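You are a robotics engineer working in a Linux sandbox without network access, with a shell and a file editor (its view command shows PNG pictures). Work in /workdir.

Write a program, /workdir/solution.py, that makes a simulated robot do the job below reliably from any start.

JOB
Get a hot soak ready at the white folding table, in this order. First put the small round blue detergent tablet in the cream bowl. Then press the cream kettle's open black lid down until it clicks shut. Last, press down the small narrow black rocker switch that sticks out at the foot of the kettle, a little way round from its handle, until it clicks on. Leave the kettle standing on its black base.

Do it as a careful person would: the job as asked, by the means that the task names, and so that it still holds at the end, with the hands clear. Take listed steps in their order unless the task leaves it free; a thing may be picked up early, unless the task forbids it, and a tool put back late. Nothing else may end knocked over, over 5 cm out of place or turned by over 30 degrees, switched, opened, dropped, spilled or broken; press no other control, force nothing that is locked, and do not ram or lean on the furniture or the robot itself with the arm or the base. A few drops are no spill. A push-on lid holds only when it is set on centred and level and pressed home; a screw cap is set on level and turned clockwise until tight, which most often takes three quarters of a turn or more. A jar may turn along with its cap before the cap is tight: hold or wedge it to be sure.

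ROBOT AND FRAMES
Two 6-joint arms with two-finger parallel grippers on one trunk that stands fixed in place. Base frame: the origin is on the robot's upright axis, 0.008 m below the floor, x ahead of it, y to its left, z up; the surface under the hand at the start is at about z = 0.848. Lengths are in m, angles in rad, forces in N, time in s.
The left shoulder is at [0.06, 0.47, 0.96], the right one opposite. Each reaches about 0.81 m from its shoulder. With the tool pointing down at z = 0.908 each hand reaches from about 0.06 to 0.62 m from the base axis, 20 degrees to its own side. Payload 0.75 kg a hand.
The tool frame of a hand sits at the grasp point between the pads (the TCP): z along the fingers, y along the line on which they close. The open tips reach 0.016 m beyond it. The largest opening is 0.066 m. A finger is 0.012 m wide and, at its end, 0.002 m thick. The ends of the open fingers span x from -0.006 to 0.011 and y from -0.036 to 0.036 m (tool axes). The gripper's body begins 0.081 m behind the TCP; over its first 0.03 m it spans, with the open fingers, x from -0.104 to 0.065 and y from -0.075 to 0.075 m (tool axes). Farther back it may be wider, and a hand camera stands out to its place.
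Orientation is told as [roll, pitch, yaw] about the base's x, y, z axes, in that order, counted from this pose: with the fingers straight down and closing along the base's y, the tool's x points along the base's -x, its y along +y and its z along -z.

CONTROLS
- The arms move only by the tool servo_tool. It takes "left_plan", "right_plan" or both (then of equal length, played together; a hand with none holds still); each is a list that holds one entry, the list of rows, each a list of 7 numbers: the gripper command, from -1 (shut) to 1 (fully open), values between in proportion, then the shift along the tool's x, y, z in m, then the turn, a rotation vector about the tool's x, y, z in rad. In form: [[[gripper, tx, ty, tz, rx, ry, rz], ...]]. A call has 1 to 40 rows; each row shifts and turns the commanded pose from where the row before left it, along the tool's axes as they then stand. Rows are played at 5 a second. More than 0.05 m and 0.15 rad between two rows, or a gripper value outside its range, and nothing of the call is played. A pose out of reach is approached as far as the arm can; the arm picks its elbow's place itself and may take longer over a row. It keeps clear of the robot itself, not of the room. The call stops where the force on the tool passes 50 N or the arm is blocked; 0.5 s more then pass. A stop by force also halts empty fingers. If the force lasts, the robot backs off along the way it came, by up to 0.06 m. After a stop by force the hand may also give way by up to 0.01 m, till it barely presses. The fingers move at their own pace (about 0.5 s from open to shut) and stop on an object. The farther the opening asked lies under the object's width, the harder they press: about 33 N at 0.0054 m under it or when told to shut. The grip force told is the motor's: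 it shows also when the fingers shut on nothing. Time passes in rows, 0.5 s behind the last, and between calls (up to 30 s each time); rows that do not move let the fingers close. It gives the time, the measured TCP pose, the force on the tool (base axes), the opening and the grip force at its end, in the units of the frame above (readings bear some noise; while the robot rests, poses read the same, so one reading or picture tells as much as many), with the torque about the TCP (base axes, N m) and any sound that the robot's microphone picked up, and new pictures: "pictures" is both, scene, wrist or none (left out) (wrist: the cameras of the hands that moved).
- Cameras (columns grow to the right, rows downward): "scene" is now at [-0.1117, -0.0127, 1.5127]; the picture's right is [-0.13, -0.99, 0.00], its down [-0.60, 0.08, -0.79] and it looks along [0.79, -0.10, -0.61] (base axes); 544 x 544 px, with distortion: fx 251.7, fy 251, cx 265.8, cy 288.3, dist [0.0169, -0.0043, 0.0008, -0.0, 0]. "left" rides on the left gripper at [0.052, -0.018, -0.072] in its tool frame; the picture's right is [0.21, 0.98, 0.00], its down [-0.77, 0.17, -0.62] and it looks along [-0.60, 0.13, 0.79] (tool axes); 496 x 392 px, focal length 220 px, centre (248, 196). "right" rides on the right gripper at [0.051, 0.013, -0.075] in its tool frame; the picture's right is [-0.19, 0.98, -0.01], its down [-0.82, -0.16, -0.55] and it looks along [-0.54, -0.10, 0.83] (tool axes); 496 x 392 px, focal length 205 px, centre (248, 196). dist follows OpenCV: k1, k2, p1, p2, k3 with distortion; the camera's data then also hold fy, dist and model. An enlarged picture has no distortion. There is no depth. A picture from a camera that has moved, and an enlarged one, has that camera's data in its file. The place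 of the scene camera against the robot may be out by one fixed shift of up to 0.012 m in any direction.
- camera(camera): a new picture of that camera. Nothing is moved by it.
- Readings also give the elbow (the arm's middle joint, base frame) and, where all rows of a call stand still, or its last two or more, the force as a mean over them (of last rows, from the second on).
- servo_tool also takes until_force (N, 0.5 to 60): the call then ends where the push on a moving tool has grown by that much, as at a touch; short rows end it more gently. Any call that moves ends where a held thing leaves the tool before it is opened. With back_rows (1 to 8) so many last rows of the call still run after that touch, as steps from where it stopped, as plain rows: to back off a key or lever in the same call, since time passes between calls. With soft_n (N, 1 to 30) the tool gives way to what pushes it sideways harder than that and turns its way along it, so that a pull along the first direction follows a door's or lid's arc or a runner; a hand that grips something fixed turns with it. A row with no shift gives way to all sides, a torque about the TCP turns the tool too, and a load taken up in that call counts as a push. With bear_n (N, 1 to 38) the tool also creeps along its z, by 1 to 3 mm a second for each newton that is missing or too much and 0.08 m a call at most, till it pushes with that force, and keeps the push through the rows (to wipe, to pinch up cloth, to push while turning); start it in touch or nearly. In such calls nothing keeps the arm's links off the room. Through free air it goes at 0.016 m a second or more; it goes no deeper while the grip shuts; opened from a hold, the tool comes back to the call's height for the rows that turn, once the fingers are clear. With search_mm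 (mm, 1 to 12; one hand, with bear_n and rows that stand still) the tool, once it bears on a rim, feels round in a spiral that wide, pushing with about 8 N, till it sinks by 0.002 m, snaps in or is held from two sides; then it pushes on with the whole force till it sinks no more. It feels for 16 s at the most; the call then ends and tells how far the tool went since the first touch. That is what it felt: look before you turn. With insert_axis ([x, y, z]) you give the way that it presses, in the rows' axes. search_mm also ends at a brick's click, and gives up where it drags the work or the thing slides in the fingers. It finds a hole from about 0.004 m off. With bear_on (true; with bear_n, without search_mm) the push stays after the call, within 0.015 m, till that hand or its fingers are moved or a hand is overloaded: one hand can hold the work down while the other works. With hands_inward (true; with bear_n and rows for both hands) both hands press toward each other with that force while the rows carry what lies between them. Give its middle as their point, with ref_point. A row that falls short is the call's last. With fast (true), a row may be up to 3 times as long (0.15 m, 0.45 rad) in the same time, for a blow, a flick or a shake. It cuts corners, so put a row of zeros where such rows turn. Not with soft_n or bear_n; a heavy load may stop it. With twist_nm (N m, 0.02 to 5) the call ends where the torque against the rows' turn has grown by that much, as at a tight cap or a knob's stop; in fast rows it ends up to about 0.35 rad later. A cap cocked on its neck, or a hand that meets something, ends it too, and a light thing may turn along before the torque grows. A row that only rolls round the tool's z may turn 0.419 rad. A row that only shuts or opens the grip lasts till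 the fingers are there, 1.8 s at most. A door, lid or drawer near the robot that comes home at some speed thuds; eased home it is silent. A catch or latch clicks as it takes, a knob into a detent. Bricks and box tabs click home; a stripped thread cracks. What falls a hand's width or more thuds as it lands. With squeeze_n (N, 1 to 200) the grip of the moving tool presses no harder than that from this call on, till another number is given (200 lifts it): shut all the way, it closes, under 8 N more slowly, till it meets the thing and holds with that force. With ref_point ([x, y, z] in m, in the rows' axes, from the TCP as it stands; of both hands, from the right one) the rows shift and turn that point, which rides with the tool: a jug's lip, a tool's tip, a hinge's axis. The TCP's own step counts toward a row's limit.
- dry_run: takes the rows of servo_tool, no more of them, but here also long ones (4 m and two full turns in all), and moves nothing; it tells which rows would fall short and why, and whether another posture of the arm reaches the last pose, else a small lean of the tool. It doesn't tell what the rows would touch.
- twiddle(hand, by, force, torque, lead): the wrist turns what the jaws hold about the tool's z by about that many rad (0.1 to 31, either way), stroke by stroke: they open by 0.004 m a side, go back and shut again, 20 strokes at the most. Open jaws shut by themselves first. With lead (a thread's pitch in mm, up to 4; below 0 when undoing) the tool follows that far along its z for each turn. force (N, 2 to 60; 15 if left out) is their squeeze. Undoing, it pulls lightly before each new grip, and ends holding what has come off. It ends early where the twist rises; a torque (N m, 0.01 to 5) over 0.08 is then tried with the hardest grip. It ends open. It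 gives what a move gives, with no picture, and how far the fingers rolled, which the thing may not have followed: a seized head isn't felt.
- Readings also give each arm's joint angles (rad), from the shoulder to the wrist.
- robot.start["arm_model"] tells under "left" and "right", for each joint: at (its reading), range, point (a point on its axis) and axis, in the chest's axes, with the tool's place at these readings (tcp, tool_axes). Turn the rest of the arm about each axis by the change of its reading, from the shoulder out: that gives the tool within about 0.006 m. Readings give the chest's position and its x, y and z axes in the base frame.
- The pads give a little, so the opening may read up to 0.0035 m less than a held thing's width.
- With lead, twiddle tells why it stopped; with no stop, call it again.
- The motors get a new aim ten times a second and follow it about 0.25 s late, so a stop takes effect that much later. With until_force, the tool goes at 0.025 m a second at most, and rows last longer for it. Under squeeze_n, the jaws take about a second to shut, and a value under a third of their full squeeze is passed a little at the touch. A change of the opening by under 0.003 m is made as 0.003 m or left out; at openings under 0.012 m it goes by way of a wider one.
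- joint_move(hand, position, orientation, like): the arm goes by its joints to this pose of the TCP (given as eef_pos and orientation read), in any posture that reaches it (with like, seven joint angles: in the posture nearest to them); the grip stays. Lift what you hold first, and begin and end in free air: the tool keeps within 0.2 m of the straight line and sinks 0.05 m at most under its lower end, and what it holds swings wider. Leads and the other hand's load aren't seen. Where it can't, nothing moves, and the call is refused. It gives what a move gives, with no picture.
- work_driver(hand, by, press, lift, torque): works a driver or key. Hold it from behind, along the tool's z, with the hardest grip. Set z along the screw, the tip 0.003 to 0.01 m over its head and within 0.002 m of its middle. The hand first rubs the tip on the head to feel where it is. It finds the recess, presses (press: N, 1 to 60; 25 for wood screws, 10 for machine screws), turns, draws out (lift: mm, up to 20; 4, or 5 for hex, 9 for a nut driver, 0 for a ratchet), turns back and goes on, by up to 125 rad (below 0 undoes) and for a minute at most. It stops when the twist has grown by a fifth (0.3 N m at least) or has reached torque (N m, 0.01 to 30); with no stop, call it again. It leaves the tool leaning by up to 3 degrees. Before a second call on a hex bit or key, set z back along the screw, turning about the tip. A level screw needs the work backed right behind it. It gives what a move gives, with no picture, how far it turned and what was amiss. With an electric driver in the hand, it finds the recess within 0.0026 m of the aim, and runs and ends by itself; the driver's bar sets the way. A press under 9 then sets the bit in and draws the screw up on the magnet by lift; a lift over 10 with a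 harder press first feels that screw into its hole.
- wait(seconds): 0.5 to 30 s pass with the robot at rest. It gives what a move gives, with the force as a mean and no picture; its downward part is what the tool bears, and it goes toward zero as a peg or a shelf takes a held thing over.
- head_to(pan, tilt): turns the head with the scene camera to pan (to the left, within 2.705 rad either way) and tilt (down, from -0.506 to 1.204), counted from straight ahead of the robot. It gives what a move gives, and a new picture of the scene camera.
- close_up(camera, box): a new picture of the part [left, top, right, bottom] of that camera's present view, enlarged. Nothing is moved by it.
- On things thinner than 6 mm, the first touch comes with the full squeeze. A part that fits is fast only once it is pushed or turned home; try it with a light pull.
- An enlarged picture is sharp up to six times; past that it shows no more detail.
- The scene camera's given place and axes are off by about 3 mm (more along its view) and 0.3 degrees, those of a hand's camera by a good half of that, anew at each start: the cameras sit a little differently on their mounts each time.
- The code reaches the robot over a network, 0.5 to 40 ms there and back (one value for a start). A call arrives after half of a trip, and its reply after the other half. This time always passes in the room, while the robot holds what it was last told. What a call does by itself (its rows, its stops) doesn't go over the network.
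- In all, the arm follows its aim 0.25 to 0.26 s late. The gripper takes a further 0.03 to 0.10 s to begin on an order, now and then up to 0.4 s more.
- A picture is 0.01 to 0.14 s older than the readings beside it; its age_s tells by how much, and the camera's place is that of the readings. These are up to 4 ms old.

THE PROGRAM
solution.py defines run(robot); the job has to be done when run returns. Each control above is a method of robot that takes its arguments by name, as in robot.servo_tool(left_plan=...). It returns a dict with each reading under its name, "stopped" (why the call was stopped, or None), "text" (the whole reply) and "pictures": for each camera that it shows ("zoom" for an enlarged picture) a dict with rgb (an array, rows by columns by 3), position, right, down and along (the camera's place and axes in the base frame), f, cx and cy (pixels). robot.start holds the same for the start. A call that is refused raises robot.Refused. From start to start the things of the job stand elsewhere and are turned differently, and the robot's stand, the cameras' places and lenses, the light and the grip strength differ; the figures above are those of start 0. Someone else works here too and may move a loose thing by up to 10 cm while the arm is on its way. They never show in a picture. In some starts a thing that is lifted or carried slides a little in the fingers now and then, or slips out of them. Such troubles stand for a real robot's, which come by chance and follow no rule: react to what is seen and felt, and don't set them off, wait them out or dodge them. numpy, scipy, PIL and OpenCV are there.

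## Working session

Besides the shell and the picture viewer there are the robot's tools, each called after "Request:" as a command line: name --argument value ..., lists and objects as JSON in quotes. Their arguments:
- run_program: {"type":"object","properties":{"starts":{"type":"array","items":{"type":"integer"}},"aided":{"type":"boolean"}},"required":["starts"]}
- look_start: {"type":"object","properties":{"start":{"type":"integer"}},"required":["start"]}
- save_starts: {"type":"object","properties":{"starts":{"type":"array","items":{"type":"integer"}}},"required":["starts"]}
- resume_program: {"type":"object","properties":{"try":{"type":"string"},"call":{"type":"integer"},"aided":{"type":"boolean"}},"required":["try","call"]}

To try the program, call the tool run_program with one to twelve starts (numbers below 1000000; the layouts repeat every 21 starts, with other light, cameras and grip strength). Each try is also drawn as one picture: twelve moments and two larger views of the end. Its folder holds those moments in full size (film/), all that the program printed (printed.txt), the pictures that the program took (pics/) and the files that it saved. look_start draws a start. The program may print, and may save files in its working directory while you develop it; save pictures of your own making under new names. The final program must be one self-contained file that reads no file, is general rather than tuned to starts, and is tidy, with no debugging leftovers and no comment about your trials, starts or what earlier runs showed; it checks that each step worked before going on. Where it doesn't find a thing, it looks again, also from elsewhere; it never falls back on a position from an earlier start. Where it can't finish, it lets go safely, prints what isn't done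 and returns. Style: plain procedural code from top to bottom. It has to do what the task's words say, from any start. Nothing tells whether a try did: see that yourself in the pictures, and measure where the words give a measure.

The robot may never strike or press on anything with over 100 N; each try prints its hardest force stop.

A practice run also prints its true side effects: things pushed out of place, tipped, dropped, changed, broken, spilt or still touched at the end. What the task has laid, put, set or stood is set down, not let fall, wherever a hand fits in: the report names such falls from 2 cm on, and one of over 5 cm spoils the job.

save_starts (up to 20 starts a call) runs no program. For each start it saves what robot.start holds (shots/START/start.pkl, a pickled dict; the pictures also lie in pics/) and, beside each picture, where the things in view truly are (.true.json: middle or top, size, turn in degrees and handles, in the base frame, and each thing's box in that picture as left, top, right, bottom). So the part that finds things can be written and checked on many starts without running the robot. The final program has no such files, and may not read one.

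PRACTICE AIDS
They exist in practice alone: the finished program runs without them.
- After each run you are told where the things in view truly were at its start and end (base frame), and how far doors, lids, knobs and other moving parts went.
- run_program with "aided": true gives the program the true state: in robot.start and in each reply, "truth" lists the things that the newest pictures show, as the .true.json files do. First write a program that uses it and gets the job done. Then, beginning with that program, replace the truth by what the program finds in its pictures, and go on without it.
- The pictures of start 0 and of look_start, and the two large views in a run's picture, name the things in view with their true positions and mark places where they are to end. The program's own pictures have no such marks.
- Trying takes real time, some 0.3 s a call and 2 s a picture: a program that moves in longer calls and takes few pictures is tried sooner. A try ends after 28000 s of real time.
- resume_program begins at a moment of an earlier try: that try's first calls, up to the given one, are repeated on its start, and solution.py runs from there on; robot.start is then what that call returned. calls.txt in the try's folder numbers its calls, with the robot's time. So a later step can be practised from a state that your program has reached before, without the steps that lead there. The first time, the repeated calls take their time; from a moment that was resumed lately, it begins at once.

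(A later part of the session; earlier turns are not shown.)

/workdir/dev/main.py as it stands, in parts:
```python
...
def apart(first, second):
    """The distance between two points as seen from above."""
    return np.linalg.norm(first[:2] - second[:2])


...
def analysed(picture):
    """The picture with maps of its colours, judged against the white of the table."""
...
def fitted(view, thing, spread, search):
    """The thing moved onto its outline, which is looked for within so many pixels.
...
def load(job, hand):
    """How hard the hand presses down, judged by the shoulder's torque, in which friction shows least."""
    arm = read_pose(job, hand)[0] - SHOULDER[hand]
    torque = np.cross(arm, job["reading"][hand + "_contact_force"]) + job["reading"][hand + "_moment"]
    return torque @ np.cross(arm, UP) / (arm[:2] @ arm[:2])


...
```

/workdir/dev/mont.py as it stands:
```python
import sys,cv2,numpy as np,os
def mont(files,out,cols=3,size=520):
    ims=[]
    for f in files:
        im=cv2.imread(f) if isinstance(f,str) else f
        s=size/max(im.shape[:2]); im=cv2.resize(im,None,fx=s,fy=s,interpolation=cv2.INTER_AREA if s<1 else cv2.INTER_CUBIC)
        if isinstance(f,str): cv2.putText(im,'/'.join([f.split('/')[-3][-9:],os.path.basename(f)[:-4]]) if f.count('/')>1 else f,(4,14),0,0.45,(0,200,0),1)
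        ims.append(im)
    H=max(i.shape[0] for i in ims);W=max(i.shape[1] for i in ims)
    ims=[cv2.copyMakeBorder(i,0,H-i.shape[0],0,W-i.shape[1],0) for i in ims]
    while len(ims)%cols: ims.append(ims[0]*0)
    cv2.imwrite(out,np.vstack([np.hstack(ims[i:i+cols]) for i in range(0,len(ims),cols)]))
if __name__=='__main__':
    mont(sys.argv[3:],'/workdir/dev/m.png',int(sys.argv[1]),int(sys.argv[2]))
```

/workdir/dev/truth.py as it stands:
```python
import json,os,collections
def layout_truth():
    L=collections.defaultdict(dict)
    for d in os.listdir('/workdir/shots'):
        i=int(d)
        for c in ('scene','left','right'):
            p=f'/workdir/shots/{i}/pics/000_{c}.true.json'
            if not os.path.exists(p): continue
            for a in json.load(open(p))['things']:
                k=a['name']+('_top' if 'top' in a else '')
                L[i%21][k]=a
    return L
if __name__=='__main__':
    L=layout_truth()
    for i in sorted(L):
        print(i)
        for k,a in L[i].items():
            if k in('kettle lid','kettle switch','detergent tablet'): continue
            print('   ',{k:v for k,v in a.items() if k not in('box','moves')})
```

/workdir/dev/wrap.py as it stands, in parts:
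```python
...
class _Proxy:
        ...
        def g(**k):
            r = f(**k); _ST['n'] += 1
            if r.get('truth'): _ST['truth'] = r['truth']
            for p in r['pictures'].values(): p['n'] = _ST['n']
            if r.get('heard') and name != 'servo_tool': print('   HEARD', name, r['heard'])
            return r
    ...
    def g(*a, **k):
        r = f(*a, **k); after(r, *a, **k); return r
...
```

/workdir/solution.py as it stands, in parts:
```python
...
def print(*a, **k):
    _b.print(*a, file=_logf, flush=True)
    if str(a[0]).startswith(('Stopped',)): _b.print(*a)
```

```bash
cd /workdir && sed -n 520,1100p dev/main.py
```

```text
    for swing in swings:
        axes = reaching_axes(hand, [foot + 0.02 * UP, foot + 0.06 * UP], bearing(hand, foot) + swing)
        if axes is not None:
            gap = min(clearance(job, tree, hand, grasp_point(tablet, axes) + height * UP, axes, opening)
                      for height in (0, 0.03, 0.06))
            score = min(gap, 0.03) - 0.004 * abs(swing) - 0.02 * np.hypot(*axes[:2, 2])
            if score > best_score:
                best, best_score = axes, score
    if best is None:
        raise RuntimeError("the tablet is out of reach")
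    return best


def release_pose(job, hand, bowl, held, opening):
    """The TCP's place from the bowl's foot, and its axes, with the held tablet on the bowl's floor."""
    foot, tree = bowl["place"][:3], obstacles(job)
    spots = np.vstack([ring(0, 0, 1), ring(0.008, 0, 8), ring(0.015, 0, 12), ring(0.021, 0, 12)])
    best, best_score = None, -np.inf
    for spot in spots:
        for swing in np.radians([0, -20, 20, -45, 45, -80, 80]):
            axes = reaching_axes(hand, [foot + spot + 0.03 * UP], bearing(hand, foot) + swing)
            if axes is None:
                continue
            tablet = held @ axes.T
            position = foot + spot + np.r_[-tablet[:, :2].mean(0), BOWL_FLOOR - tablet[:, 2].min()]
            gap = min(clearance(job, tree, hand, position, axes, opening), tree.query(tablet + position)[0].min())
            score = min(gap, 0.02) - 0.002 * abs(swing) - 0.05 * np.linalg.norm(spot)
            if score > best_score:
                best, best_score = (position - foot, axes), score
    if best is None:
        raise RuntimeError("the bowl is out of reach")
    return best


def raised(hand, position, axes, height):
    """The pose so far above this one, leaning further where the arm's reach calls for it."""
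    position = position + height * UP
    sideways = np.cross(position - SHOULDER[hand], UP)
    step = Rotation.from_rotvec(0.01 * sideways / np.linalg.norm(sideways)).as_matrix()
    for _ in range(60):
        if np.linalg.norm(position - WRIST_TO_TCP * axes[:, 2] - SHOULDER[hand]) > WRIST_REACH + 0.003:
            axes = step @ axes
    return position, axes


# ---------------------------------------------------------------- moving

def read_pose(job, hand):
    reading = job["reading"]
    return np.array(reading[hand + "_eef_pos"]), turn("xyz", reading[hand + "_orientation"]) @ FINGERS_DOWN


def play(job, hand, poses, step=0.03, **options):
    """Lead the hand's command through these poses. Tells whether it ran without a stop."""
    grip = 2 * job["opening"][hand] / FULL_OPENING - 1
    rows, last = [], job["command"][hand]
    for pose in poses:
        swing = Rotation.from_matrix(last[1].T @ pose[1]).as_rotvec()
        count = int(max(np.linalg.norm(pose[0] - last[0]) / step, np.linalg.norm(swing) / 0.12)) + 1
        for index in range(count):
            shift = blend(last, pose, index / count)[1].T @ (pose[0] - last[0])
            rows.append(np.r_[grip, shift / count, swing / count].tolist())
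        last = pose
    for first in range(0, len(rows), 40):
        job["reading"] = job["robot"].servo_tool(**{hand + "_plan": [rows[first:first + 40]]}, **options)
        job["clicked"] |= "click" in str(job["reading"].get("heard"))
        if job["reading"]["stopped"]:
            job["command"][hand] = read_pose(job, hand)
            return False
    job["command"][hand] = last
    return True


def set_opening(job, hand, opening):
    job["opening"][hand] = min(opening, FULL_OPENING)
    play(job, hand, [job["command"][hand]] * 2, squeeze_n=GRIP_FORCE)


def move(job, hand, position, axes, within=0.008, step=0.012):
    """Go straight to a pose, then make up what the soft joints leave. Tells whether it ran freely."""
    missing = position - read_pose(job, hand)[0]
    for share in (1, 0.8, 0.6, 0.6, 0.6):
        command = job["command"][hand][0] + share * missing
        if np.linalg.norm(command - position) > 0.06 or not play(job, hand, [(command, axes)], step):
            return False
        missing = position - read_pose(job, hand)[0]
        missing[2] *= abs(missing[2]) > 1.5 * within
        if np.linalg.norm(missing) < within:
            break
    return True


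def travel(job, hand, position, axes, step=0.03):
    """Go to a pose by the shortest of a few ways that keeps the hand clear of the things."""
    start, end, tree = read_pose(job, hand), (position, axes), obstacles(job)
    middle, middle_axes = blend(start, end, 0.5)
    home = SHOULDER[hand] + REST_FROM_SHOULDER
    best, best_score = None, -np.inf
    for via in (middle, middle + 0.06 * UP, 0.7 * middle + 0.3 * home, 0.4 * middle + 0.6 * home, home):
        pose = raised(hand, via, middle_axes, 0)
        gap = min(clearance(job, tree, hand, *blend(pose, far, share), job["opening"][hand])
                  for far in (start, end) for share in np.linspace(0, 0.9, 8))
        score = min(gap, 0.04) - 0.1 * np.linalg.norm(via - middle)
        if score > best_score:
            best, best_score = pose, score
    sag = max(job["command"][hand][0][2] - start[0][2], 0) * UP
    if not play(job, hand, [(best[0] + sag, best[1]), end], step):
        return False
    return np.linalg.norm(position - read_pose(job, hand)[0]) < 0.01 or move(job, hand, position, axes)


def lift(job, hand, height):
    """Go straight up until the TCP is at least about this high. Tells whether it got there."""
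    for _ in range(4):
        missing = height - read_pose(job, hand)[0][2]
        if missing < 0.008:
            return True
        play(job, hand, [raised(hand, *job["command"][hand], missing + 0.005)], step=0.015)
    return False


def rest(job, hand):
    home = SHOULDER[hand] + REST_FROM_SHOULDER
    ease_off(job, hand, 0.05)
    if np.linalg.norm(home - read_pose(job, hand)[0]) > 0.03:
        lift(job, hand, job["table"] + 0.12)
        travel(job, hand, home, FINGERS_DOWN)


def load(job, hand):
    """How hard the hand presses down, judged by the shoulder's torque, in which friction shows least."""
    arm = read_pose(job, hand)[0] - SHOULDER[hand]
    torque = np.cross(arm, job["reading"][hand + "_contact_force"]) + job["reading"][hand + "_moment"]
    return torque @ np.cross(arm, UP) / (arm[:2] @ arm[:2])


def yielding(job, hand):
    """The shift and turn by which the command has to lead the soft arm to press straight down, per m of depth."""
    position, axes = read_pose(job, hand)
    joints = np.array([SHOULDER[hand], job["reading"][hand + "_elbow"], position - WRIST_TO_TCP * axes[:, 2]])
    turns = np.cross(position + axes @ FINGERTIP - joints, -UP) / JOINT_STIFFNESS[:, None]
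    shift = np.cross(turns, position - joints).sum(0)
    return shift / -shift[2], turns.sum(0) / -shift[2]


def press_down(job, hand, lowest, force):
    """Sink in small steps toward the lowest point. Tells whether a click or this force came before it."""
    command, axes = job["command"][hand]
    shift, swing = yielding(job, hand)
    step, sunk, lead = 0.003, 0.003, 0.0
    job["clicked"] = False
    while not job["clicked"] and (lead < 0.004 or load(job, hand) < force):
        position = read_pose(job, hand)[0]
        if position[2] < lowest[2] or lead > 0.16:
            return False
        if sunk > step / 2:
            command = command + np.r_[np.clip(0.5 * (lowest - position)[:2], -0.001, 0.001), 0]
        job["unloaded"][hand] = command, axes
        pose = command + lead * shift - step * UP, Rotation.from_rotvec(lead * swing).as_matrix() @ axes
        if not play(job, hand, [pose]):
            break
        sunk = min(position[2] - read_pose(job, hand)[0][2], lead + step)
        command, lead = command - sunk * UP, lead + step - sunk
    return True


def ease_off(job, hand, rise=0.0):
    """Take the force of a press away, and then draw the hand up by about so much."""
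    if hand in job["unloaded"]:
        command, axes = job["unloaded"].pop(hand)
        play(job, hand, [(command, axes), raised(hand, command, axes, rise)], step=0.015)


# ---------------------------------------------------------------- the tablet

def holding(job, hand):
    return job["opening"][hand] == 0 and job["reading"][hand + "_width"] > 0.008


def in_bowl(tablet, bowl):
    return tablet is not None and apart(tablet["place"], bowl["place"]) < BOWL_FOOT * bowl["place"][4]


def carrying_height(job):
    return job["table"] + BOWL_HEIGHT * job["bowl"]["place"][4:].prod() + 0.05


def learn_table(job, from_scene, from_hand):
    """Take the table's height and the scene camera's offset from two sightings of one thing."""
    offset = from_hand["place"][:2] - rescaled(from_scene, from_hand["place"][2])["place"][:2]
    job["table"] = from_hand["place"][2]
    if np.linalg.norm(offset) < 0.035:
        job["scene_offset"] = offset


def pick_tablet(job, hand):
    """Home in on the tablet and grip it. Gives its points in the tool's axes, or None."""
    tablet = for_hand(job, job["tablet"])
    opening = 2 * TABLET_RADIUS * tablet["place"][4] + 0.024
    job["opening"][hand] = min(opening, FULL_OPENING)
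    heights = [carrying_height(job) - job["table"] - 0.01, 0.05, 0.022, 0.0]
    stage = 0
    for _ in range(14):
        if stage == 0:
            axes = grasp_axes(job, hand, tablet, opening)
            lift(job, hand, carrying_height(job))
            arrived = travel(job, hand, *raised(hand, grasp_point(tablet, axes), axes, heights[0]))
        else:
            arrived = move(job, hand, *raised(hand, grasp_point(tablet, axes), axes, heights[stage]), within=0.003)
        seen = sight_tablet(job, hand, tablet) if arrived else None
        if seen is None:
            return None
        shift = np.linalg.norm(seen["place"][:2] - tablet["place"][:2])
        tablet = seen
        if stage < 3:
            learn_table(job, job["tablet"], seen)
            tablet["place"][4] = for_hand(job, job["tablet"])["place"][4]
        stage = stage + 1 if shift < (0.035, 0.02, 0.007, 0.006)[stage] else min(stage, 2) if shift < 0.015 else 0
        if stage == 4:
            set_opening(job, hand, 0)
            position, axes = job["picked_at"] = read_pose(job, hand)
            points = placed(np.vstack([points for points, _ in tablet["parts"]]), tablet["place"])
            return (points - position) @ axes if holding(job, hand) else None
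    return None


def set_down(job, hand, position, axes, opening):
    """Lower what the hand holds until it rests at about this pose, and let go of it."""
    if move(job, hand, *raised(hand, position, axes, 0.014), within=0.004):
        press_down(job, hand, position - 0.015 * UP, TOUCH_FORCE)
        ease_off(job, hand)
    set_opening(job, hand, opening)


def place_tablet(job, hand, held):
    """Carry the tablet to the bowl and set it down inside. Tells whether it is then seen there."""
    opening = job["reading"][hand + "_width"] + 0.012
    for _ in range(4):
        bowl = for_hand(job, job["bowl"])
        if apart(bowl["place"], SHOULDER[hand]) > BOWL_REACH + 0.025:
            break
        offset, axes = release_pose(job, hand, bowl, held, opening)
        above = raised(hand, bowl["place"][:3] + offset, axes, carrying_height(job) - bowl["place"][2] - offset[2])
        if not (lift(job, hand, carrying_height(job)) and holding(job, hand)
                and travel(job, hand, *above, step=0.02) and holding(job, hand)):
            break
        bowl = confirm(job, hand, "bowl", find_bowl)
        if bowl is not None:
            set_down(job, hand, bowl["place"][:3] + offset, axes, opening)
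            lift(job, hand, carrying_height(job))
            return in_bowl(sight_tablet(job, hand, for_hand(job, job["tablet"])), bowl)
        look_for(job, "bowl", find_bowl)
    return False


def look_into_bowl(job, hand):
    """Whether the hand's camera sees the tablet in the bowl, where the rim can hide it from the head."""
    bowl = for_hand(job, job["bowl"])
    position, axes = bowl["place"][:3], turn("z", bearing(hand, bowl["place"])) @ FINGERS_DOWN
    job["opening"][hand] = FULL_OPENING
    travel(job, hand, *raised(hand, position, axes, carrying_height(job) - position[2] + 0.02))
    tablet = sight_tablet(job, hand, for_hand(job, job["tablet"]))
    rest(job, hand)
    return in_bowl(tablet, bowl)


def nearer_spot(job, hand):
    """A free spot of the table where the hand can get into the bowl."""
    foot, tree = job["bowl"]["place"][:3], obstacles(job, with_bowl=False)
    spots = [np.r_[SHOULDER[hand][:2], foot[2]] + turn("z", bearing(hand, foot) + swing) @ [BOWL_REACH - 0.03, 0, 0]
             for swing in np.linspace(-0.3, 0.3, 13)]
    gaps = [tree.query(np.linspace(foot, spot, 6)[1:] + 0.02 * UP)[0].min() for spot in spots]
    return spots[np.argmax([min(gap, BOWL_RADIUS + 0.02) - 0.1 * apart(spot, foot) for spot, gap in zip(spots, gaps)])]


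def carry_bowl(job, hand, spot):
    """Take the bowl by its near rim and stand it on this spot."""
    place = for_hand(job, job["bowl"])["place"]
    way = np.r_[spot[:2] - job["bowl"]["place"][:2], 0]
    rim = placed(turn("z", bearing(hand, place)) @ BOWL_GRIP, place)
    axes = reaching_axes(hand, [rim + 0.01 * UP, rim + way + 0.01 * UP], bearing(hand, place), BOWL_FLARE)
    if axes is None:
        raise RuntimeError("the bowl is out of reach")
    tree = obstacles(job, with_bowl=False)
    axes = max((axes @ turn("z", roll) for roll in (np.pi / 2, -np.pi / 2)),
               key=lambda rolled: min(clearance(job, tree, hand, point, rolled, 0.05) for point in (rim, rim + way)))
    standoff = -0.05 * axes[:, 2]
    job["opening"][hand] = 0.045
    if not travel(job, hand, *raised(hand, rim + standoff, axes, 0.04)):
        return
    bowl = confirm(job, hand, "bowl", find_bowl)
    if bowl is None:
        return
    rim = rim + bowl["place"][:3] - place[:3]
    if move(job, hand, rim + standoff, axes) and move(job, hand, rim, axes, within=0.004):
        set_opening(job, hand, 0)
        lift(job, hand, rim[2] + 0.02)
        set_down(job, hand, rim + way, axes, 0.045)
    move(job, hand, read_pose(job, hand)[0] + standoff, axes)


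def return_bowl(job, hand, spot):
    for _ in range(3):
        if apart(look_for(job, "bowl", find_bowl)["place"], spot) < 0.03:
            return
        carry_bowl(job, hand, spot)
        rest(job, hand)
    if apart(look_for(job, "bowl", find_bowl)["place"], spot) > 0.04:
        print("Not done: the bowl could not be put back in its place")


def put_tablet_in_bowl(job):
    bowl_was = None
    for _ in range(8):
        look_for(job, "kettle", find_kettle)
        bowl = look_for(job, "bowl", find_bowl)
        view = scene_view(job)
        job["clutter"] = find_clutter(job, view)
        hand = nearest_hand(bowl["place"][:3])
        if "picked_at" in job and find_tablet(job, view) is None and look_into_bowl(job, hand):
            break
        tablet = look_for(job, "tablet", find_tablet)
        if in_bowl(tablet, bowl):
            break
        hand = nearest_hand(tablet["place"][:3], bowl["place"][:3])
        if apart(for_hand(job, bowl)["place"], SHOULDER[hand]) > BOWL_REACH:
            bowl_was = bowl_was or bowl
            carry_bowl(job, hand, nearer_spot(job, hand))
            rest(job, hand)
            continue
        held = pick_tablet(job, hand)
        done = held is not None and place_tablet(job, hand, held)
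        let_go(job, hand)
        if done:
            break
    else:
        raise RuntimeError("the tablet could not be brought into the bowl")
    if bowl_was is not None:
        return_bowl(job, hand, rescaled(bowl_was, job["table"])["place"])


def let_go(job, hand):
    """Put back what the hand still holds, and take the hand away."""
    if holding(job, hand) and "picked_at" in job:
        position, axes = job["picked_at"]
        lift(job, hand, carrying_height(job))
        travel(job, hand, *raised(hand, position, axes, carrying_height(job) - position[2]))
        set_down(job, hand, position, axes, job["reading"][hand + "_width"] + 0.02)
    rest(job, hand)


# ---------------------------------------------------------------- the kettle

def lid_point(kettle, hand, spot, gap, angle=0.0):
    """The point so far off a spot on this hand's side of the lid, with the lid open by this angle."""
    point = spot * [1, np.sign(SHOULDER[hand][1]), 1] + gap * UP
    return placed(turn("y", -angle) @ point + LID_HINGE, kettle["place"])


def bear_on_lid(job, hand, kettle, spot, axes, force):
    """Press on a spot of the lowered lid. Tells whether it clicked or bore this force."""
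    tip = axes @ FINGERTIP
    move(job, hand, lid_point(kettle, hand, spot, 0.02) - tip, axes, within=0.005)
    return job["clicked"] or press_down(job, hand, lid_point(kettle, hand, spot, -0.025) - tip, force)


def press_lid(job, hand):
    """Swing the lid down with the shut fingers and press it home. Tells whether it clicked."""
    kettle = for_hand(job, job["kettle"])
    angles = np.linspace(max(kettle["lid"], 0.5), 0.5, 7)
    arc = [lid_point(kettle, hand, LID_FRONT - [0.012, 0, 0], 0, angle) for angle in angles]
    above = lid_point(kettle, hand, LID_FRONT, 0.04)
    axes = pressing_axes(hand, arc + [above])
    if axes is None:
        raise RuntimeError("the lid is out of reach")
    tip = axes @ FINGERTIP
    job["opening"][hand] = FULL_OPENING
    if not travel(job, hand, lid_point(kettle, hand, LID_FRONT, 0.1, angles[0]) - tip, axes):
        return False
    seen = confirm(job, hand, "kettle", find_kettle)
    if seen is None:
        return False
    set_opening(job, hand, 0)
    job["clicked"] = False
    offset = seen["place"][:3] - kettle["place"][:3]
    if play(job, hand, [(point + offset - tip, axes) for point in arc], step=0.008):
        kettle = sight(job, hand, dict(seen, parts=kettle_parts(0))) or seen
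        bear_on_lid(job, hand, kettle, LID_FRONT, axes, PRESS_FORCE)
    return job["clicked"]


def shut_lid(job):
    clicked = False
    look_for(job, "kettle", find_kettle)
    for _ in range(4):
        hand = nearest_hand(job["kettle"]["place"][:3])
        clicked |= press_lid(job, hand)
        rest(job, hand)
        if look_for(job, "kettle", find_kettle)["lid"] > 0:
            clicked = False
        if clicked:
            return
    raise RuntimeError("the lid did not click shut")


def hold_kettle(job, hand):
    """Bear on the shut lid, so that a stiff switch can't tip the kettle. Tells whether it is held."""
    kettle = for_hand(job, job["kettle"])
    above = lid_point(kettle, hand, LID_BACK, 0.06)
    axes = pressing_axes(hand, [above])
    if axes is None:
        return False
    job["opening"][hand] = 0
    kettle = confirm(job, hand, "kettle", find_kettle) if travel(job, hand, above - axes @ FINGERTIP, axes) else None
    job["clicked"] = False
    return kettle is not None and bear_on_lid(job, hand, kettle, LID_BACK, axes, HOLD_FORCE)


def press_switch(job, hand, force):
    """Home in on the switch and press it down, till it clicks or bears this force."""
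    kettle = dict(for_hand(job, job["kettle"]), parts=switch_parts())
    spot = placed(SWITCH_TOP, kettle["place"])
    axes = pressing_axes(hand, [spot + 0.04 * UP])
    if axes is None:
        raise RuntimeError("the switch is out of reach")
    # Rolled on its side, the hand keeps off the kettle and sees the switch against the table.
    axes = axes @ turn("z", -np.pi / 2 if hand == "left" else np.pi / 2)
    tip = axes @ FINGERTIP
    standoff = 0.04 * UP - 0.05 * axes[:, 2] - tip
    job["opening"][hand] = 0
    if not travel(job, hand, spot + standoff, axes):
        return
    for attempt in range(4):
        kettle = sight(job, hand, kettle)
        if kettle is None:
            break
        shift = np.linalg.norm((placed(SWITCH_TOP, kettle["place"]) - spot)[:2])
        spot = placed(SWITCH_TOP, kettle["place"])
        if attempt > 0 and shift < 0.008:
            move(job, hand, spot + 0.015 * UP - tip, axes, within=0.005)
            press_down(job, hand, spot - 0.02 * UP - tip, force)
            ease_off(job, hand, 0.04)
            break
        move(job, hand, spot + 0.03 * UP - tip, axes, within=0.005)
    move(job, hand, spot + standoff, axes, within=0.015)


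def lamp_lit(job):
    """Whether the lamp in the switch shines: a bright spot with black all round it."""
    spot = placed(SWITCH_TOP - 0.01 * UP, job["kettle"]["place"])
    close = scene_close_up(job, scene_view(job), spot, 0.1)
    count, labels, stats, centres = cv2.connectedComponentsWithStats((close["light"] > 0.8).astype(np.uint8))
    pixel = np.linalg.norm(spot - close["position"]) / close["f"]
    widths = np.sqrt(stats[1:, cv2.CC_STAT_AREA]) * pixel
    distances = np.linalg.norm(centres[1:] - project(close, spot), axis=1) * pixel
    return bool(np.any((widths > 0.0015) & (widths < 0.01) & (distances < 0.01)))


def switch_on(job):
    for attempt in range(4):
        place = job["kettle"]["place"]
        hand = nearest_hand(placed(6 * SWITCH_TOP, place))
        helper = "right" if hand == "left" else "left"
        if hold_kettle(job, helper):
            press_switch(job, hand, PRESS_FORCE)
        elif attempt > 1:
            press_switch(job, hand, HOLD_FORCE)
        rest(job, hand)
        rest(job, helper)
        look_for(job, "kettle", find_kettle)
        if lamp_lit(job):
            return
    raise RuntimeError("the switch did not come on")


# ---------------------------------------------------------------- the job

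def run(robot):
    job = dict(robot=robot, reading=robot.start, clicked=False, table=ROUGH_TABLE_HEIGHT,
               scene_offset=np.zeros(2), clutter=np.zeros((0, 3)), command={}, unloaded={}, opening={}, lens={})
    for hand in SHOULDER:
        position, axes = job["command"][hand] = read_pose(job, hand)
        job["opening"][hand] = FULL_OPENING
        job["lens"][hand] = (robot.start["pictures"][hand]["position"] - position) @ axes
    steps = [("put the tablet in the bowl", put_tablet_in_bowl),
             ("shut the kettle's lid", shut_lid),
             ("switch the kettle on", switch_on)]
    try:
        for hand in SHOULDER:
            rest(job, hand)
        pan, tilt = HEAD_POSES[0]
        robot.head_to(pan=pan, tilt=tilt)
        while steps:
            steps[0][1](job)
            print("Done:", steps.pop(0)[0])
    except (RuntimeError, robot.Refused) as reason:
        print(f"Stopped: {reason}. Not done:", "; ".join(name for name, _ in steps))
        for hand in SHOULDER:
            let_go(job, hand)
```

```bash
cd /workdir && cat dev/build.sh dev/wrap.py dev/ed.py dev/lg.sh dev/showfits.py dev/cream.py; ls; ls runs shots
```

```text
#!/bin/sh
# development build: log goes to log.txt so that the run's reply stays short
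cd /workdir; cat dev/main.py dev/wrap.py $@ > solution.py
cat >> solution.py <<'X'
import builtins as _b
_logf = open('log.txt', 'w')
def print(*a, **k):
    _b.print(*a, file=_logf, flush=True)
    if str(a[0]).startswith(('Stopped',)): _b.print(*a)
X


# ================= development wrapper =================
import pickle as _pk, time as _tm, traceback as _tb
np.set_printoptions(precision=4, suppress=True, linewidth=200)
_LOG, _FITS, _ST = [], [], {"n": 0}
def _truth():
    return {a['name'] + ('_top' if 'top' in a else ''): a for a in _ST.get('truth') or []}
class _Proxy:
    def __init__(s, r): s._r = r; s.start = r.start; s.Refused = r.Refused; _ST['truth'] = r.start.get('truth')
    def __getattr__(s, name):
        f = getattr(s._r, name)
        def g(**k):
            r = f(**k); _ST['n'] += 1
            if r.get('truth'): _ST['truth'] = r['truth']
            for p in r['pictures'].values(): p['n'] = _ST['n']
            if r.get('heard') and name != 'servo_tool': print('   HEARD', name, r['heard'])
            return r
        return g
def _wrap(name, after):
    f = globals()[name]
    def g(*a, **k):
        r = f(*a, **k); after(r, *a, **k); return r
    globals()[name] = g
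def _after_play(ok, job, hand, poses, *a, **k):
    r = job['reading']; p, R = read_pose(job, hand); T = _truth(); s = ''
    who = '<'.join([f.name for f in _tb.extract_stack()[::-1] if f.name not in ('g', '_after_play')][:2])
    if 'detergent tablet' in T and np.linalg.norm(T['detergent tablet']['centre'] - p) < 0.06:
        s += f" tab-tcp {np.round((T['detergent tablet']['centre'] - p) * 1000)} foot {T['detergent tablet']['foot_top_z'][0]} tilt {T['detergent tablet']['tilt']}"
    _LOG.append(dict({k: v for k, v in r.items() if k not in ('pictures', 'text')}, n=_ST['n'], hand=hand, command=poses[-1], who=who, truth=T))
    if 'kettle switch' in T and 'kettle lid' in T:
        k_ = np.r_[T['kettle switch']['pivot'], T['kettle lid']['pivot']]; d_ = np.round((k_ - _ST.get('k', k_)) * 1000); _ST['k'] = k_
        if np.abs(d_).max() > 0: s += f" KETTLE MOVED {d_}"
    if 'starch bowl' in T:
        k_ = np.array(T['starch bowl']['centre']); d_ = np.round((k_ - _ST.get('b', k_)) * 1000); _ST['b'] = k_
        if np.abs(d_).max() > 0: s += f" BOWL MOVED {d_} tilt {T['starch bowl']['tilt']} yaw {T['starch bowl']['yaw']} foot {T['starch bowl']['foot_top_z'][0]}"
    o_ = 'left' if hand == 'right' else 'right'
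    if o_ in job['unloaded']: s += f" other {load(job, o_):.0f}"
    s += ' ' + str([T[n]['now'] for n in ('kettle lid', 'kettle switch') if n in T])
    print(f"  {_ST['n']:3d} {r['time']:5.1f} {hand[0]} {who} {p} err {np.round((p - poses[-1][0]) * 1000)} lean {np.degrees(np.arccos(-R[2,2])):.0f} F {np.round(r[hand+'_contact_force']).astype(int)} L {load(job, hand):.0f} w {r[hand+'_width']}{s}", *[f'{k.upper()}:{r[k]}' for k in ('heard', 'stopped') if r.get(k)])
_wrap('play', _after_play)
def _after_fit(r, view, thing, spread, search):
    _FITS.append(dict(view={k: v for k, v in view.items() if k not in ('light', 'pale', 'black', 'blue', 'cream')}, thing=dict(thing, place=thing['place'].copy()), spread=spread, search=search, result=dict(r, fit=r['fit'].copy()), truth=_truth(), who=[f.name for f in _tb.extract_stack()]))
_wrap('fitted', _after_fit)
def _show(name):
    def after(r, *a, **k):
        if r is None: print(f"{_ST['n']} {name}: None", f"last match {_FITS[-1]['result']['match']:.2f}" if _FITS else ''); return
        T = _truth(); e = ''
        key = {'blue': 'detergent tablet', 'cream': 'starch bowl'}.get(r['colour'])
        if key in T: e = f"ERR {np.round((r['place'][:3] - np.r_[T[key]['centre'][:2], T[key]['foot_top_z'][0]]) * 1000)} size {T[key]['size']}"
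        if key is None and 'kettle switch' in T and 'kettle lid' in T: e = f"ERR sw {np.round((placed(SWITCH_TOP, r['place']) - T['kettle switch']['handles'][0]) * 1000)} hinge {np.round((placed(LID_HINGE, r['place']) - T['kettle lid']['pivot']) * 1000)}"
        print(f"{_ST['n']} {name} {r['colour']}: {r['place']} turn {np.round(np.degrees(r['fit'][6:]), 1)} match {r['match']:.2f}{' lid %.1f' % r['lid'] if 'lid' in r else ''}{' ON EDGE' if r.get('on_edge') else ''} {e}")
    _wrap(name, after)
for _n in ('find_kettle', 'find_bowl', 'find_tablet', 'sight', 'sight_tablet'): _show(_n)
for _n in ('lamp_lit', 'look_into_bowl', 'nearer_spot', 'hold_kettle', 'press_lid', 'press_switch', 'place_tablet'): _wrap(_n, lambda r, *a, _n=_n, **k: print(_ST['n'], _n, '->', r))
_wrap('release_pose', lambda r, job, hand, bowl, held, opening: print('release_pose', r[0], 'lean', np.degrees(np.arccos(-r[1][2, 2])).round(), 'R', np.linalg.norm((bowl['place'][:3] - SHOULDER[hand])[:2]).round(3), 'gap', round(clearance(job, obstacles(job), hand, bowl['place'][:3] + r[0], r[1], opening), 4)))
_run = run
def run(robot):
    t = _tm.process_time()
    try: _run(_Proxy(robot))
    finally:
        _pk.dump(dict(log=_LOG, model=robot.start['arm_model']), open('readings.pkl', 'wb'))
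        _pk.dump(_FITS, open('fits.pkl', 'wb')); print('cpu', round(_tm.process_time() - t, 1))
class Ed:
    def __init__(s, path='/workdir/dev/main.py'): s.p = path; s.t = open(path).read()
    def rep(s, a, b, n=1):
        assert s.t.count(a) == n, (a, s.t.count(a)); s.t = s.t.replace(a, b)
    def func(s, name, text):
        import re
        m = re.search(r'^def %s\(.*?(?=^\n\n(?:def |# ---)|\Z)' % name, s.t, re.S | re.M); assert m, name
        s.t = s.t[:m.start()] + text.strip('\n') + '\n' + s.t[m.end():] if text else s.t[:m.start()] + s.t[m.end() + 2:]
    def save(s): open(s.p, 'w').write(s.t)
#!/bin/sh
# lg.sh run from to
sed -n "/$2/,/$3/p" /workdir/runs/$1/log.txt | sed 's/press_down</pd</; s/press_switch/sw/; s/press_lid/lid/; s/pick_tablet/pick/; s/ w 0.0 / /; s/  */ /g; s/\[ /[/g; s/\. / /g; s/\.\]/]/g; s/-0\.0\([],]\)/0\1/g; s/-0\([] ]\)/0\1/g' | cut -c1-190
import sys,pickle; sys.path.insert(0,'/workdir/dev')
from main import *
from mont import mont
def draw(f,res=None,label=''):
    v=analysed(f['view']); r=res or f['result']; im=v['rgb'][:,:,::-1].copy()
    p,n=visible_edges(v,r['parts'],r['fit'])
    for u in model_pixels(v,p,r['fit']): cv2.circle(im,tuple(np.round(u*8).astype(int)),8,(0,0,255),-1,cv2.LINE_AA,3)
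    if im.shape[0]>400: im=cv2.resize(im,(392,392),interpolation=cv2.INTER_AREA); im=cv2.copyMakeBorder(im,0,0,52,52,0)
    cv2.putText(im,f"{label} {v.get('n')} m{r['match']:.2f}",(5,20),0,.7,(0,255,0),2)
    return im
if __name__=='__main__':
    ims=[]
    for a in sys.argv[3:]:
        d,_,ns=a.partition(':'); import glob; d=glob.glob(f'/workdir/runs/{d}*')[0]
        F=pickle.load(open(d+'/fits.pkl','rb')); by={}
        for f in F:
            n=f['view'].get('n')
            if (ns and str(n) in ns.split(',')) or (not ns and 'tcp' in f['view']):
                if n not in by or f['result']['match']>by[n]['result']['match'] or len(by[n]['thing']['parts'])==2 and f['thing']['colour']=='black': by[n]=f
        ims+=[draw(f,label=d[-8:]) for f in by.values()]
    mont(ims,'/workdir/dev/m.png',int(sys.argv[1]),int(sys.argv[2]))
import sys,pickle,glob; sys.path.insert(0,'/workdir/dev')
from main import *
from showfits import draw
from mont import mont
ims=[]
for a in sys.argv[1:]:
    d,_,ns=a.partition(':'); seen=set()
    for f in pickle.load(open(glob.glob(f'/workdir/runs/{d}*')[0]+'/fits.pkl','rb')):
        n=f['view']['n']
        if f['thing']['colour']=='cream' and n not in seen and (not ns or str(n) in ns.split(',')):
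            seen.add(n); v=analysed(f['view']); c=v['cream']; m=np.nanmedian(c)
            g=cv2.applyColorMap(np.clip(np.nan_to_num((c-m)*60+100),0,255).astype(np.uint8),cv2.COLORMAP_VIRIDIS)
            if g.shape[0]>400: g=cv2.copyMakeBorder(cv2.resize(g,(392,392)),0,0,52,52,0)
            ims+=[draw(f,label=d),g]
mont(ims,'/workdir/dev/m.png',4,480)
dev
pics
runs
shots
solution.py
start0
runs:
003_start3
004_start16
005_start0
006_start0
007_start0
008_start1
008_start2
008_start3
008_start4
008_start5
008_start6
009_start3
009_start5
009_start7
009_start8
010_start3
010_start4
010_start5
010_start6
011_start15
011_start16
011_start6

shots:
0
1
10
12
13
14
15
16
17
18
19
2
20
21
22
23
24
25
26
27
28
29
3
30
31
32
33
34
35
36
37
38
39
4
5
6
7
8
9
```

```bash
cd /workdir && cat dev/coarse.py; python3 dev/cream.py 011_start16; cat runs/011_start16/log.txt | head -30; cat runs/011_start15/log.txt | tail -20
```

```text
import sys,pickle,os,time; sys.path.insert(0,'/workdir/dev')
from main import *
import main
from truth import layout_truth
np.set_printoptions(precision=3,suppress=True,linewidth=200)
L=layout_truth()
class Fake:
    def __init__(s,v): s.v=v
    def close_up(s,camera,box):
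        v=s.v; z=544/(box[2]-box[0]); K=np.array([[v['f'],0,v['cx']-.5],[0,v.get('fy',v['f']),v['cy']-.5],[0,0,1]])
        o={k:v[k] for k in('position','right','down','along')}; o.update(f=v['f']*z,cx=(v['cx']-box[0])*z,cy=(v['cy']-box[1])*z)
        m=cv2.initUndistortRectifyMap(K,v.get('dist'),None,np.array([[o['f'],0,o['cx']-.5],[0,o['f'],o['cy']-.5],[0,0,1]]),(544,544),cv2.CV_32FC1)
        o['rgb']=cv2.remap(v['rgb'],*m,cv2.INTER_CUBIC); return {'pictures':{'zoom':o}}
spots=[]
bs=main.best_spot
def bs2(*a): r=bs(*a); spots.append(r); return r
main.best_spot=bs2
for i in sorted(map(int,os.listdir('shots')))[int(sys.argv[1]):int(sys.argv[2])]:
    s=pickle.load(open(f'shots/{i}/start.pkl','rb')); v=analysed(s['pictures']['scene']); T=L[i%21]; z=T['detergent tablet']['foot_top_z'][0]
    job=dict(robot=Fake(v),table=z); t=time.time()
    lid=T['kettle lid']; yaw=np.arctan2(lid['axis'][0],-lid['axis'][1]); sc=(lid['pivot'][2]-z)/.218
    kp=np.r_[np.array(lid['pivot'])-placed(LID_HINGE,np.r_[0,0,0,yaw,sc,1]),yaw,sc,1]
    k=find_kettle(job,v); job['kettle']=dict(place=kp,parts=kettle_parts(LID_OPEN)); b=find_bowl(job,v); tb=blue_spot(v,z)
    print(i,v.get('model'),'kettle',np.round((spots[-2]-kp[:3])[:2]*1000),k and (round(k['match'],2),round(np.degrees(k['place'][3]-yaw),1)),'bowl',spots[-1][:2],'R',np.linalg.norm((spots[-1]-SHOULDER['right'])[:2]).round(3),'tab',None if tb is None else np.round((tb-T['detergent tablet']['centre'])[:2]*1000),round(time.time()-t,1))
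3 find_kettle black: [ 0.5975 -0.186   0.84    0.047   1.0087  1.0015] turn [0. 0. 0.] match 0.88 lid 1.4 ERR sw [16. -2. -2.] hinge [15. -1.  1.]
5 find_bowl: None last match 0.36
8 find_bowl: None last match 0.29
11 find_bowl: None last match 0.38
14 find_bowl: None last match 0.40
Stopped: the bowl is nowhere to be seen. Not done: put the tablet in the bowl; shut the kettle's lid; switch the kettle on
cpu 1.5
3 find_kettle black: [0.6111 0.1133 0.84   0.1069 1.0646 1.0066] turn [0. 0. 0.] match 0.86 lid 1.4 ERR sw [ 7.  0. -6.] hinge [ 6.  1. -2.]
5 find_bowl cream: [ 0.6515 -0.1148  0.84    0.      1.0092  1.0013] turn [0. 0. 0.] match 0.76 
8 find_tablet blue: [ 0.503  -0.1986  0.84   -0.042   1.0142  0.9881] turn [0. 0. 0.] match 0.94 ERR [ 9. -5. -7.] size [0.037, 0.035, 0.017]
cpu 1.1
```

View /workdir/dev/m.png

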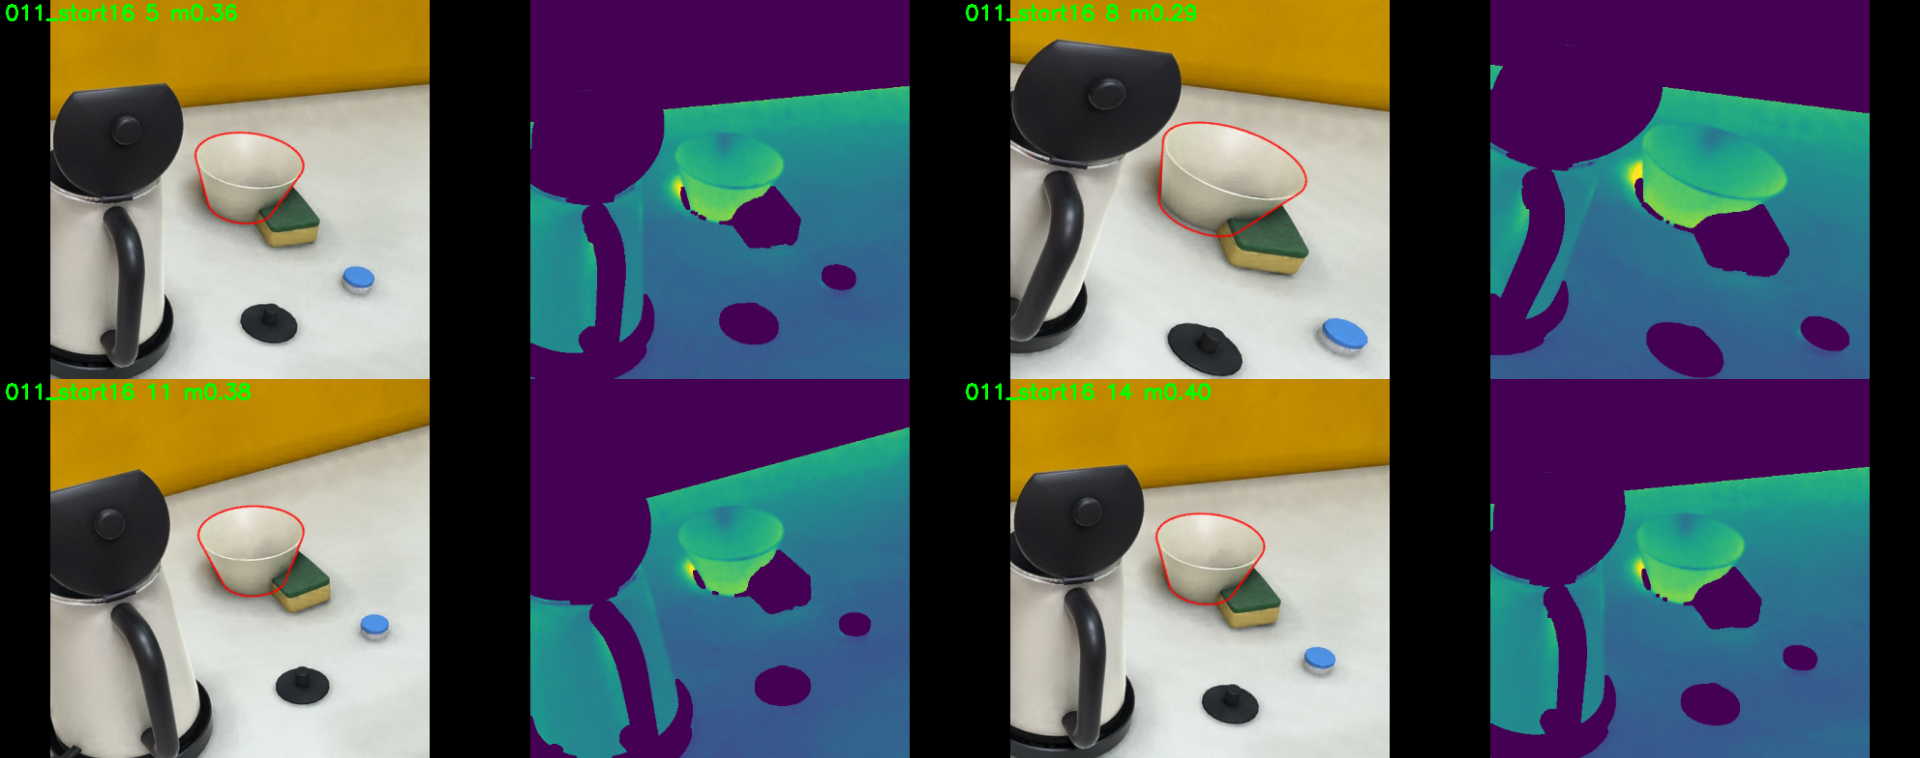

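```bash
cd /workdir && cat > dev/bowlfit.py <<'E'
import sys,pickle,glob; sys.path.insert(0,'/workdir/dev')
from main import *
np.set_printoptions(precision=3,suppress=True,linewidth=200)
rng=np.random.default_rng(0)
for d in sorted(glob.glob('/workdir/runs/%s*/fits.pkl'%(sys.argv[1] if len(sys.argv)>1 else ''))):
    seen=set()
    for f in pickle.load(open(d,'rb')):
        n=f['view'].get('n')
        if f['thing']['colour']!='cream' or n in seen: continue
        seen.add(n); v=analysed(f['view']); r=fitted(v,f['thing'],f['spread'],f['search'])
        neg=[]
        for a in np.arange(6)*np.pi/3:
            t=dict(f['thing'],place=f['thing']['place']+np.r_[0.09*np.cos(a),0.09*np.sin(a),0,0,0,0]); q=fitted(v,t,f['spread'],f['search'])
            if apart(q['place'],r['place'])>0.02: neg.append(q['match'])
        print(d.split('/')[3],n,'hand' if 'tcp' in v else 'scene','old %.2f new %.2f'%(f['result']['match'],r['match']),'d',np.round((r['place']-f['result']['place'])[:3]*1000),'neg',np.round(neg,2))
E
python3 dev/bowlfit.py
```

```text
007_start0 5 scene old 0.69 new 0.69 d [0. 0. 0.] neg [0.12 0.08 0.09 0.03 0.15]
007_start0 24 scene old 0.56 new 0.56 d [0. 0. 0.] neg [0.04 0.07 0.07 0.06 0.16]
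007_start0 25 hand old 1.00 new 1.00 d [0. 0. 0.] neg [0.   0.32 0.12 0.1  0.09 0.01]
008_start1 5 scene old 0.67 new 0.67 d [0. 0. 0.] neg [0.07 0.01 0.02 0.03 0.12]
008_start1 21 scene old 0.54 new 0.54 d [0. 0. 0.] neg [0.13 0.04 0.06 0.02 0.07 0.17]
008_start1 22 hand old 1.00 new 1.00 d [0. 0. 0.] neg [0.06 0.26 0.13 0.12 0.03]
008_start2 5 scene old 0.67 new 0.67 d [0. 0. 0.] neg [0.01 0.03 0.11]
008_start2 24 scene old 0.56 new 0.56 d [0. 0. 0.] neg [0.14 0.06 0.07 0.01 0.05 0.14]
008_start2 25 hand old 1.00 new 1.00 d [0. 0. 0.] neg [0.   0.1  0.28 0.12 0.12 0.03]
008_start3 6 scene old 0.59 new 0.59 d [0. 0. 0.] neg [0.09 0.03 0.06 0.08 0.02 0.14]
008_start3 31 scene old 0.44 new 0.44 d [0. 0. 0.] neg [0.09 0.09 0.07 0.06 0.16]
008_start3 32 hand old 0.79 new 0.79 d [0. 0. 0.] neg [0.05 0.09 0.11 0.14 0.36 0.06]
008_start4 5 scene old 0.68 new 0.68 d [0. 0. 0.] neg [0.18 0.02 0.03 0.14]
008_start4 26 scene old 0.59 new 0.59 d [0. 0. 0.] neg [0.17 0.06 0.07 0.11 0.06 0.15]
008_start4 27 hand old 0.88 new 0.88 d [0. 0. 0.] neg [0.25 0.11 0.24 0.11 0.17 0.03]
008_start5 5 scene old 0.70 new 0.70 d [0. 0. 0.] neg [0.04 0.02 0.08 0.03 0.12]
008_start5 22 scene old 0.57 new 0.57 d [0. 0. 0.] neg [0.04 0.08 0.05 0.07 0.16]
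008_start5 23 hand old 1.00 new 1.00 d [0. 0. 0.] neg [0.16 0.26 0.15 0.13 0.11 0.04]
008_start6 5 scene old 0.75 new 0.75 d [0. 0. 0.] neg [0.04 0.08 0.08 0.04]
008_start6 23 scene old 0.54 new 0.54 d [0. 0. 0.] neg [0.02 0.08 0.08 0.02 0.05]
008_start6 24 hand old 0.58 new 0.58 d [0. 0. 0.] neg [0.3  0.36 0.4  0.09 0.13 0.2 ]
008_start6 37 scene old 0.82 new 0.82 d [0. 0. 0.] neg [0.06 0.09 0.03 0.03]
009_start3 6 scene old 0.60 new 0.60 d [0. 0. 0.] neg [0.04 0.07 0.07 0.02 0.18]
009_start3 23 scene old 0.46 new 0.46 d [0. 0. 0.] neg [0.16 0.07 0.09 0.06 0.06 0.03]
009_start3 24 hand old 0.81 new 0.81 d [0. 0. 0.] neg [0.06 0.15 0.11 0.18 0.3  0.04]
009_start5 5 scene old 0.70 new 0.70 d [0. 0. 0.] neg [0.04 0.02 0.08 0.03 0.12]
009_start5 22 scene old 0.62 new 0.62 d [0. 0. 0.] neg [0.13 0.04 0.06 0.03 0.07 0.17]
009_start5 23 hand old 1.00 new 1.00 d [0. 0. 0.] neg [0.25 0.26 0.17 0.16 0.11 0.04]
009_start7 5 scene old 0.78 new 0.78 d [0. 0. 0.] neg [0.04 0.02 0.01 0.03 0.38]
009_start7 22 scene old 0.70 new 0.70 d [0. 0. 0.] neg [0.08 0.09 0.09 0.08 0.08]
009_start7 23 hand old 0.73 new 0.73 d [0. 0. 0.] neg [0.32 0.08 0.26 0.05 0.1  0.12]
009_start8 5 scene old 0.75 new 0.75 d [0. 0. 0.] neg [0.03 0.02 0.08 0.13]
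009_start8 24 scene old 0.59 new 0.59 d [0. 0. 0.] neg [0.15 0.08 0.08 0.04 0.09 0.23]
009_start8 25 hand old 1.00 new 1.00 d [0. 0. 0.] neg [0.03 0.1  0.12 0.09 0.11 0.03]
010_start3 6 scene old 0.59 new 0.59 d [0. 0. 0.] neg [0.09 0.04 0.06 0.08 0.02 0.14]
010_start3 23 scene old 0.47 new 0.47 d [0. 0. 0.] neg [0.09 0.08 0.08 0.06 0.07]
010_start3 24 hand old 0.72 new 0.72 d [0. 0. 0.] neg [0.   0.01 0.03 0.12 0.22 0.  ]
010_start4 5 scene old 0.69 new 0.69 d [0. 0. 0.] neg [0.18 0.02 0.03 0.13]
010_start4 26 scene old 0.58 new 0.58 d [0. 0. 0.] neg [0.19 0.06 0.06 0.12 0.06 0.15]
010_start4 27 hand old 0.87 new 0.87 d [0. 0. 0.] neg [0.29 0.11 0.2  0.1  0.16 0.11]
010_start5 5 scene old 0.70 new 0.70 d [0. 0. 0.] neg [0.04 0.02 0.08 0.03 0.15]
010_start5 23 scene old 0.59 new 0.59 d [0. 0. 0.] neg [0.14 0.05 0.05 0.11 0.07 0.18]
010_start5 24 hand old 1.00 new 1.00 d [0. 0. 0.] neg [0.16 0.32 0.17 0.11 0.07 0.05]
010_start6 5 scene old 0.78 new 0.78 d [0. 0. 0.] neg [0.03 0.08 0.08 0.03]
010_start6 24 scene old 0.54 new 0.54 d [0. 0. 0.] neg [0.02 0.08 0.03 0.04 0.04]
010_start6 25 hand old 0.46 new 0.46 d [0. 0. 0.] neg [0.29 0.3  0.36 0.   0.24 0.24]
010_start6 47 scene old 0.74 new 0.74 d [0. 0. 0.] neg [0.06 0.08 0.08 0.05]
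011_start15 5 scene old 0.76 new 0.76 d [0. 0. 0.] neg [0.03 0.04 0.07 0.03]
011_start16 5 scene old 0.36 new 0.36 d [0. 0. 0.] neg [0.05 0.16 0.12 0.06]
011_start16 8 scene old 0.29 new 0.29 d [0. 0. 0.] neg [0.09 0.02 0.15 0.1  0.03 0.06]
011_start16 11 scene old 0.38 new 0.38 d [0. 0. 0.] neg [0.02 0.13 0.07 0.08]
011_start16 14 scene old 0.40 new 0.40 d [0. 0. 0.] neg [0.01 0.15 0.1  0.06]
011_start6 5 scene old 0.74 new 0.74 d [0. 0. 0.] neg [0.02 0.08 0.07 0.05]
```

```bash
cd /workdir && cat > dev/ridge.py <<'E'
import sys,pickle,glob; sys.path.insert(0,'/workdir/dev')
from main import *
from mont import mont
ims=[]
for a in sys.argv[1:]:
    d,_,ns=a.partition(':'); seen=set()
    for f in pickle.load(open(glob.glob(f'/workdir/runs/{d}*')[0]+'/fits.pkl','rb')):
        n=f['view']['n']
        if f['thing']['colour']=='cream' and n not in seen and (not ns or str(n) in ns.split(',')):
            seen.add(n); v=analysed(f['view']); L=np.log(cv2.GaussianBlur(v['rgb'].astype(np.float32).mean(2),(0,0),0.8)+6)
            top=cv2.morphologyEx(L,cv2.MORPH_TOPHAT,np.ones((7,7),np.uint8))
            gx=cv2.Sobel(L,cv2.CV_32F,1,0)/8; gy=cv2.Sobel(L,cv2.CV_32F,0,1)/8
            c=v['cream']; m=np.nanmedian(c)
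            row=[v['rgb'][:,:,::-1].copy(),cv2.applyColorMap(np.clip(np.nan_to_num((c-m)*60+100),0,255).astype(np.uint8),cv2.COLORMAP_VIRIDIS),cv2.applyColorMap(np.clip(top*2500,0,255).astype(np.uint8),cv2.COLORMAP_VIRIDIS),cv2.applyColorMap(np.clip(np.hypot(gx,gy)*8000,0,255).astype(np.uint8),cv2.COLORMAP_VIRIDIS)]
            ims+=[cv2.copyMakeBorder(cv2.resize(g,(392,392)),0,0,52,52,0) if g.shape[0]>400 else g for g in row]
mont(ims,'/workdir/dev/m.png',4,480)
E
python3 dev/ridge.py 011_start16:5 010_start6:25 009_start7:23 010_start3:24
```

```text
(no output)
```

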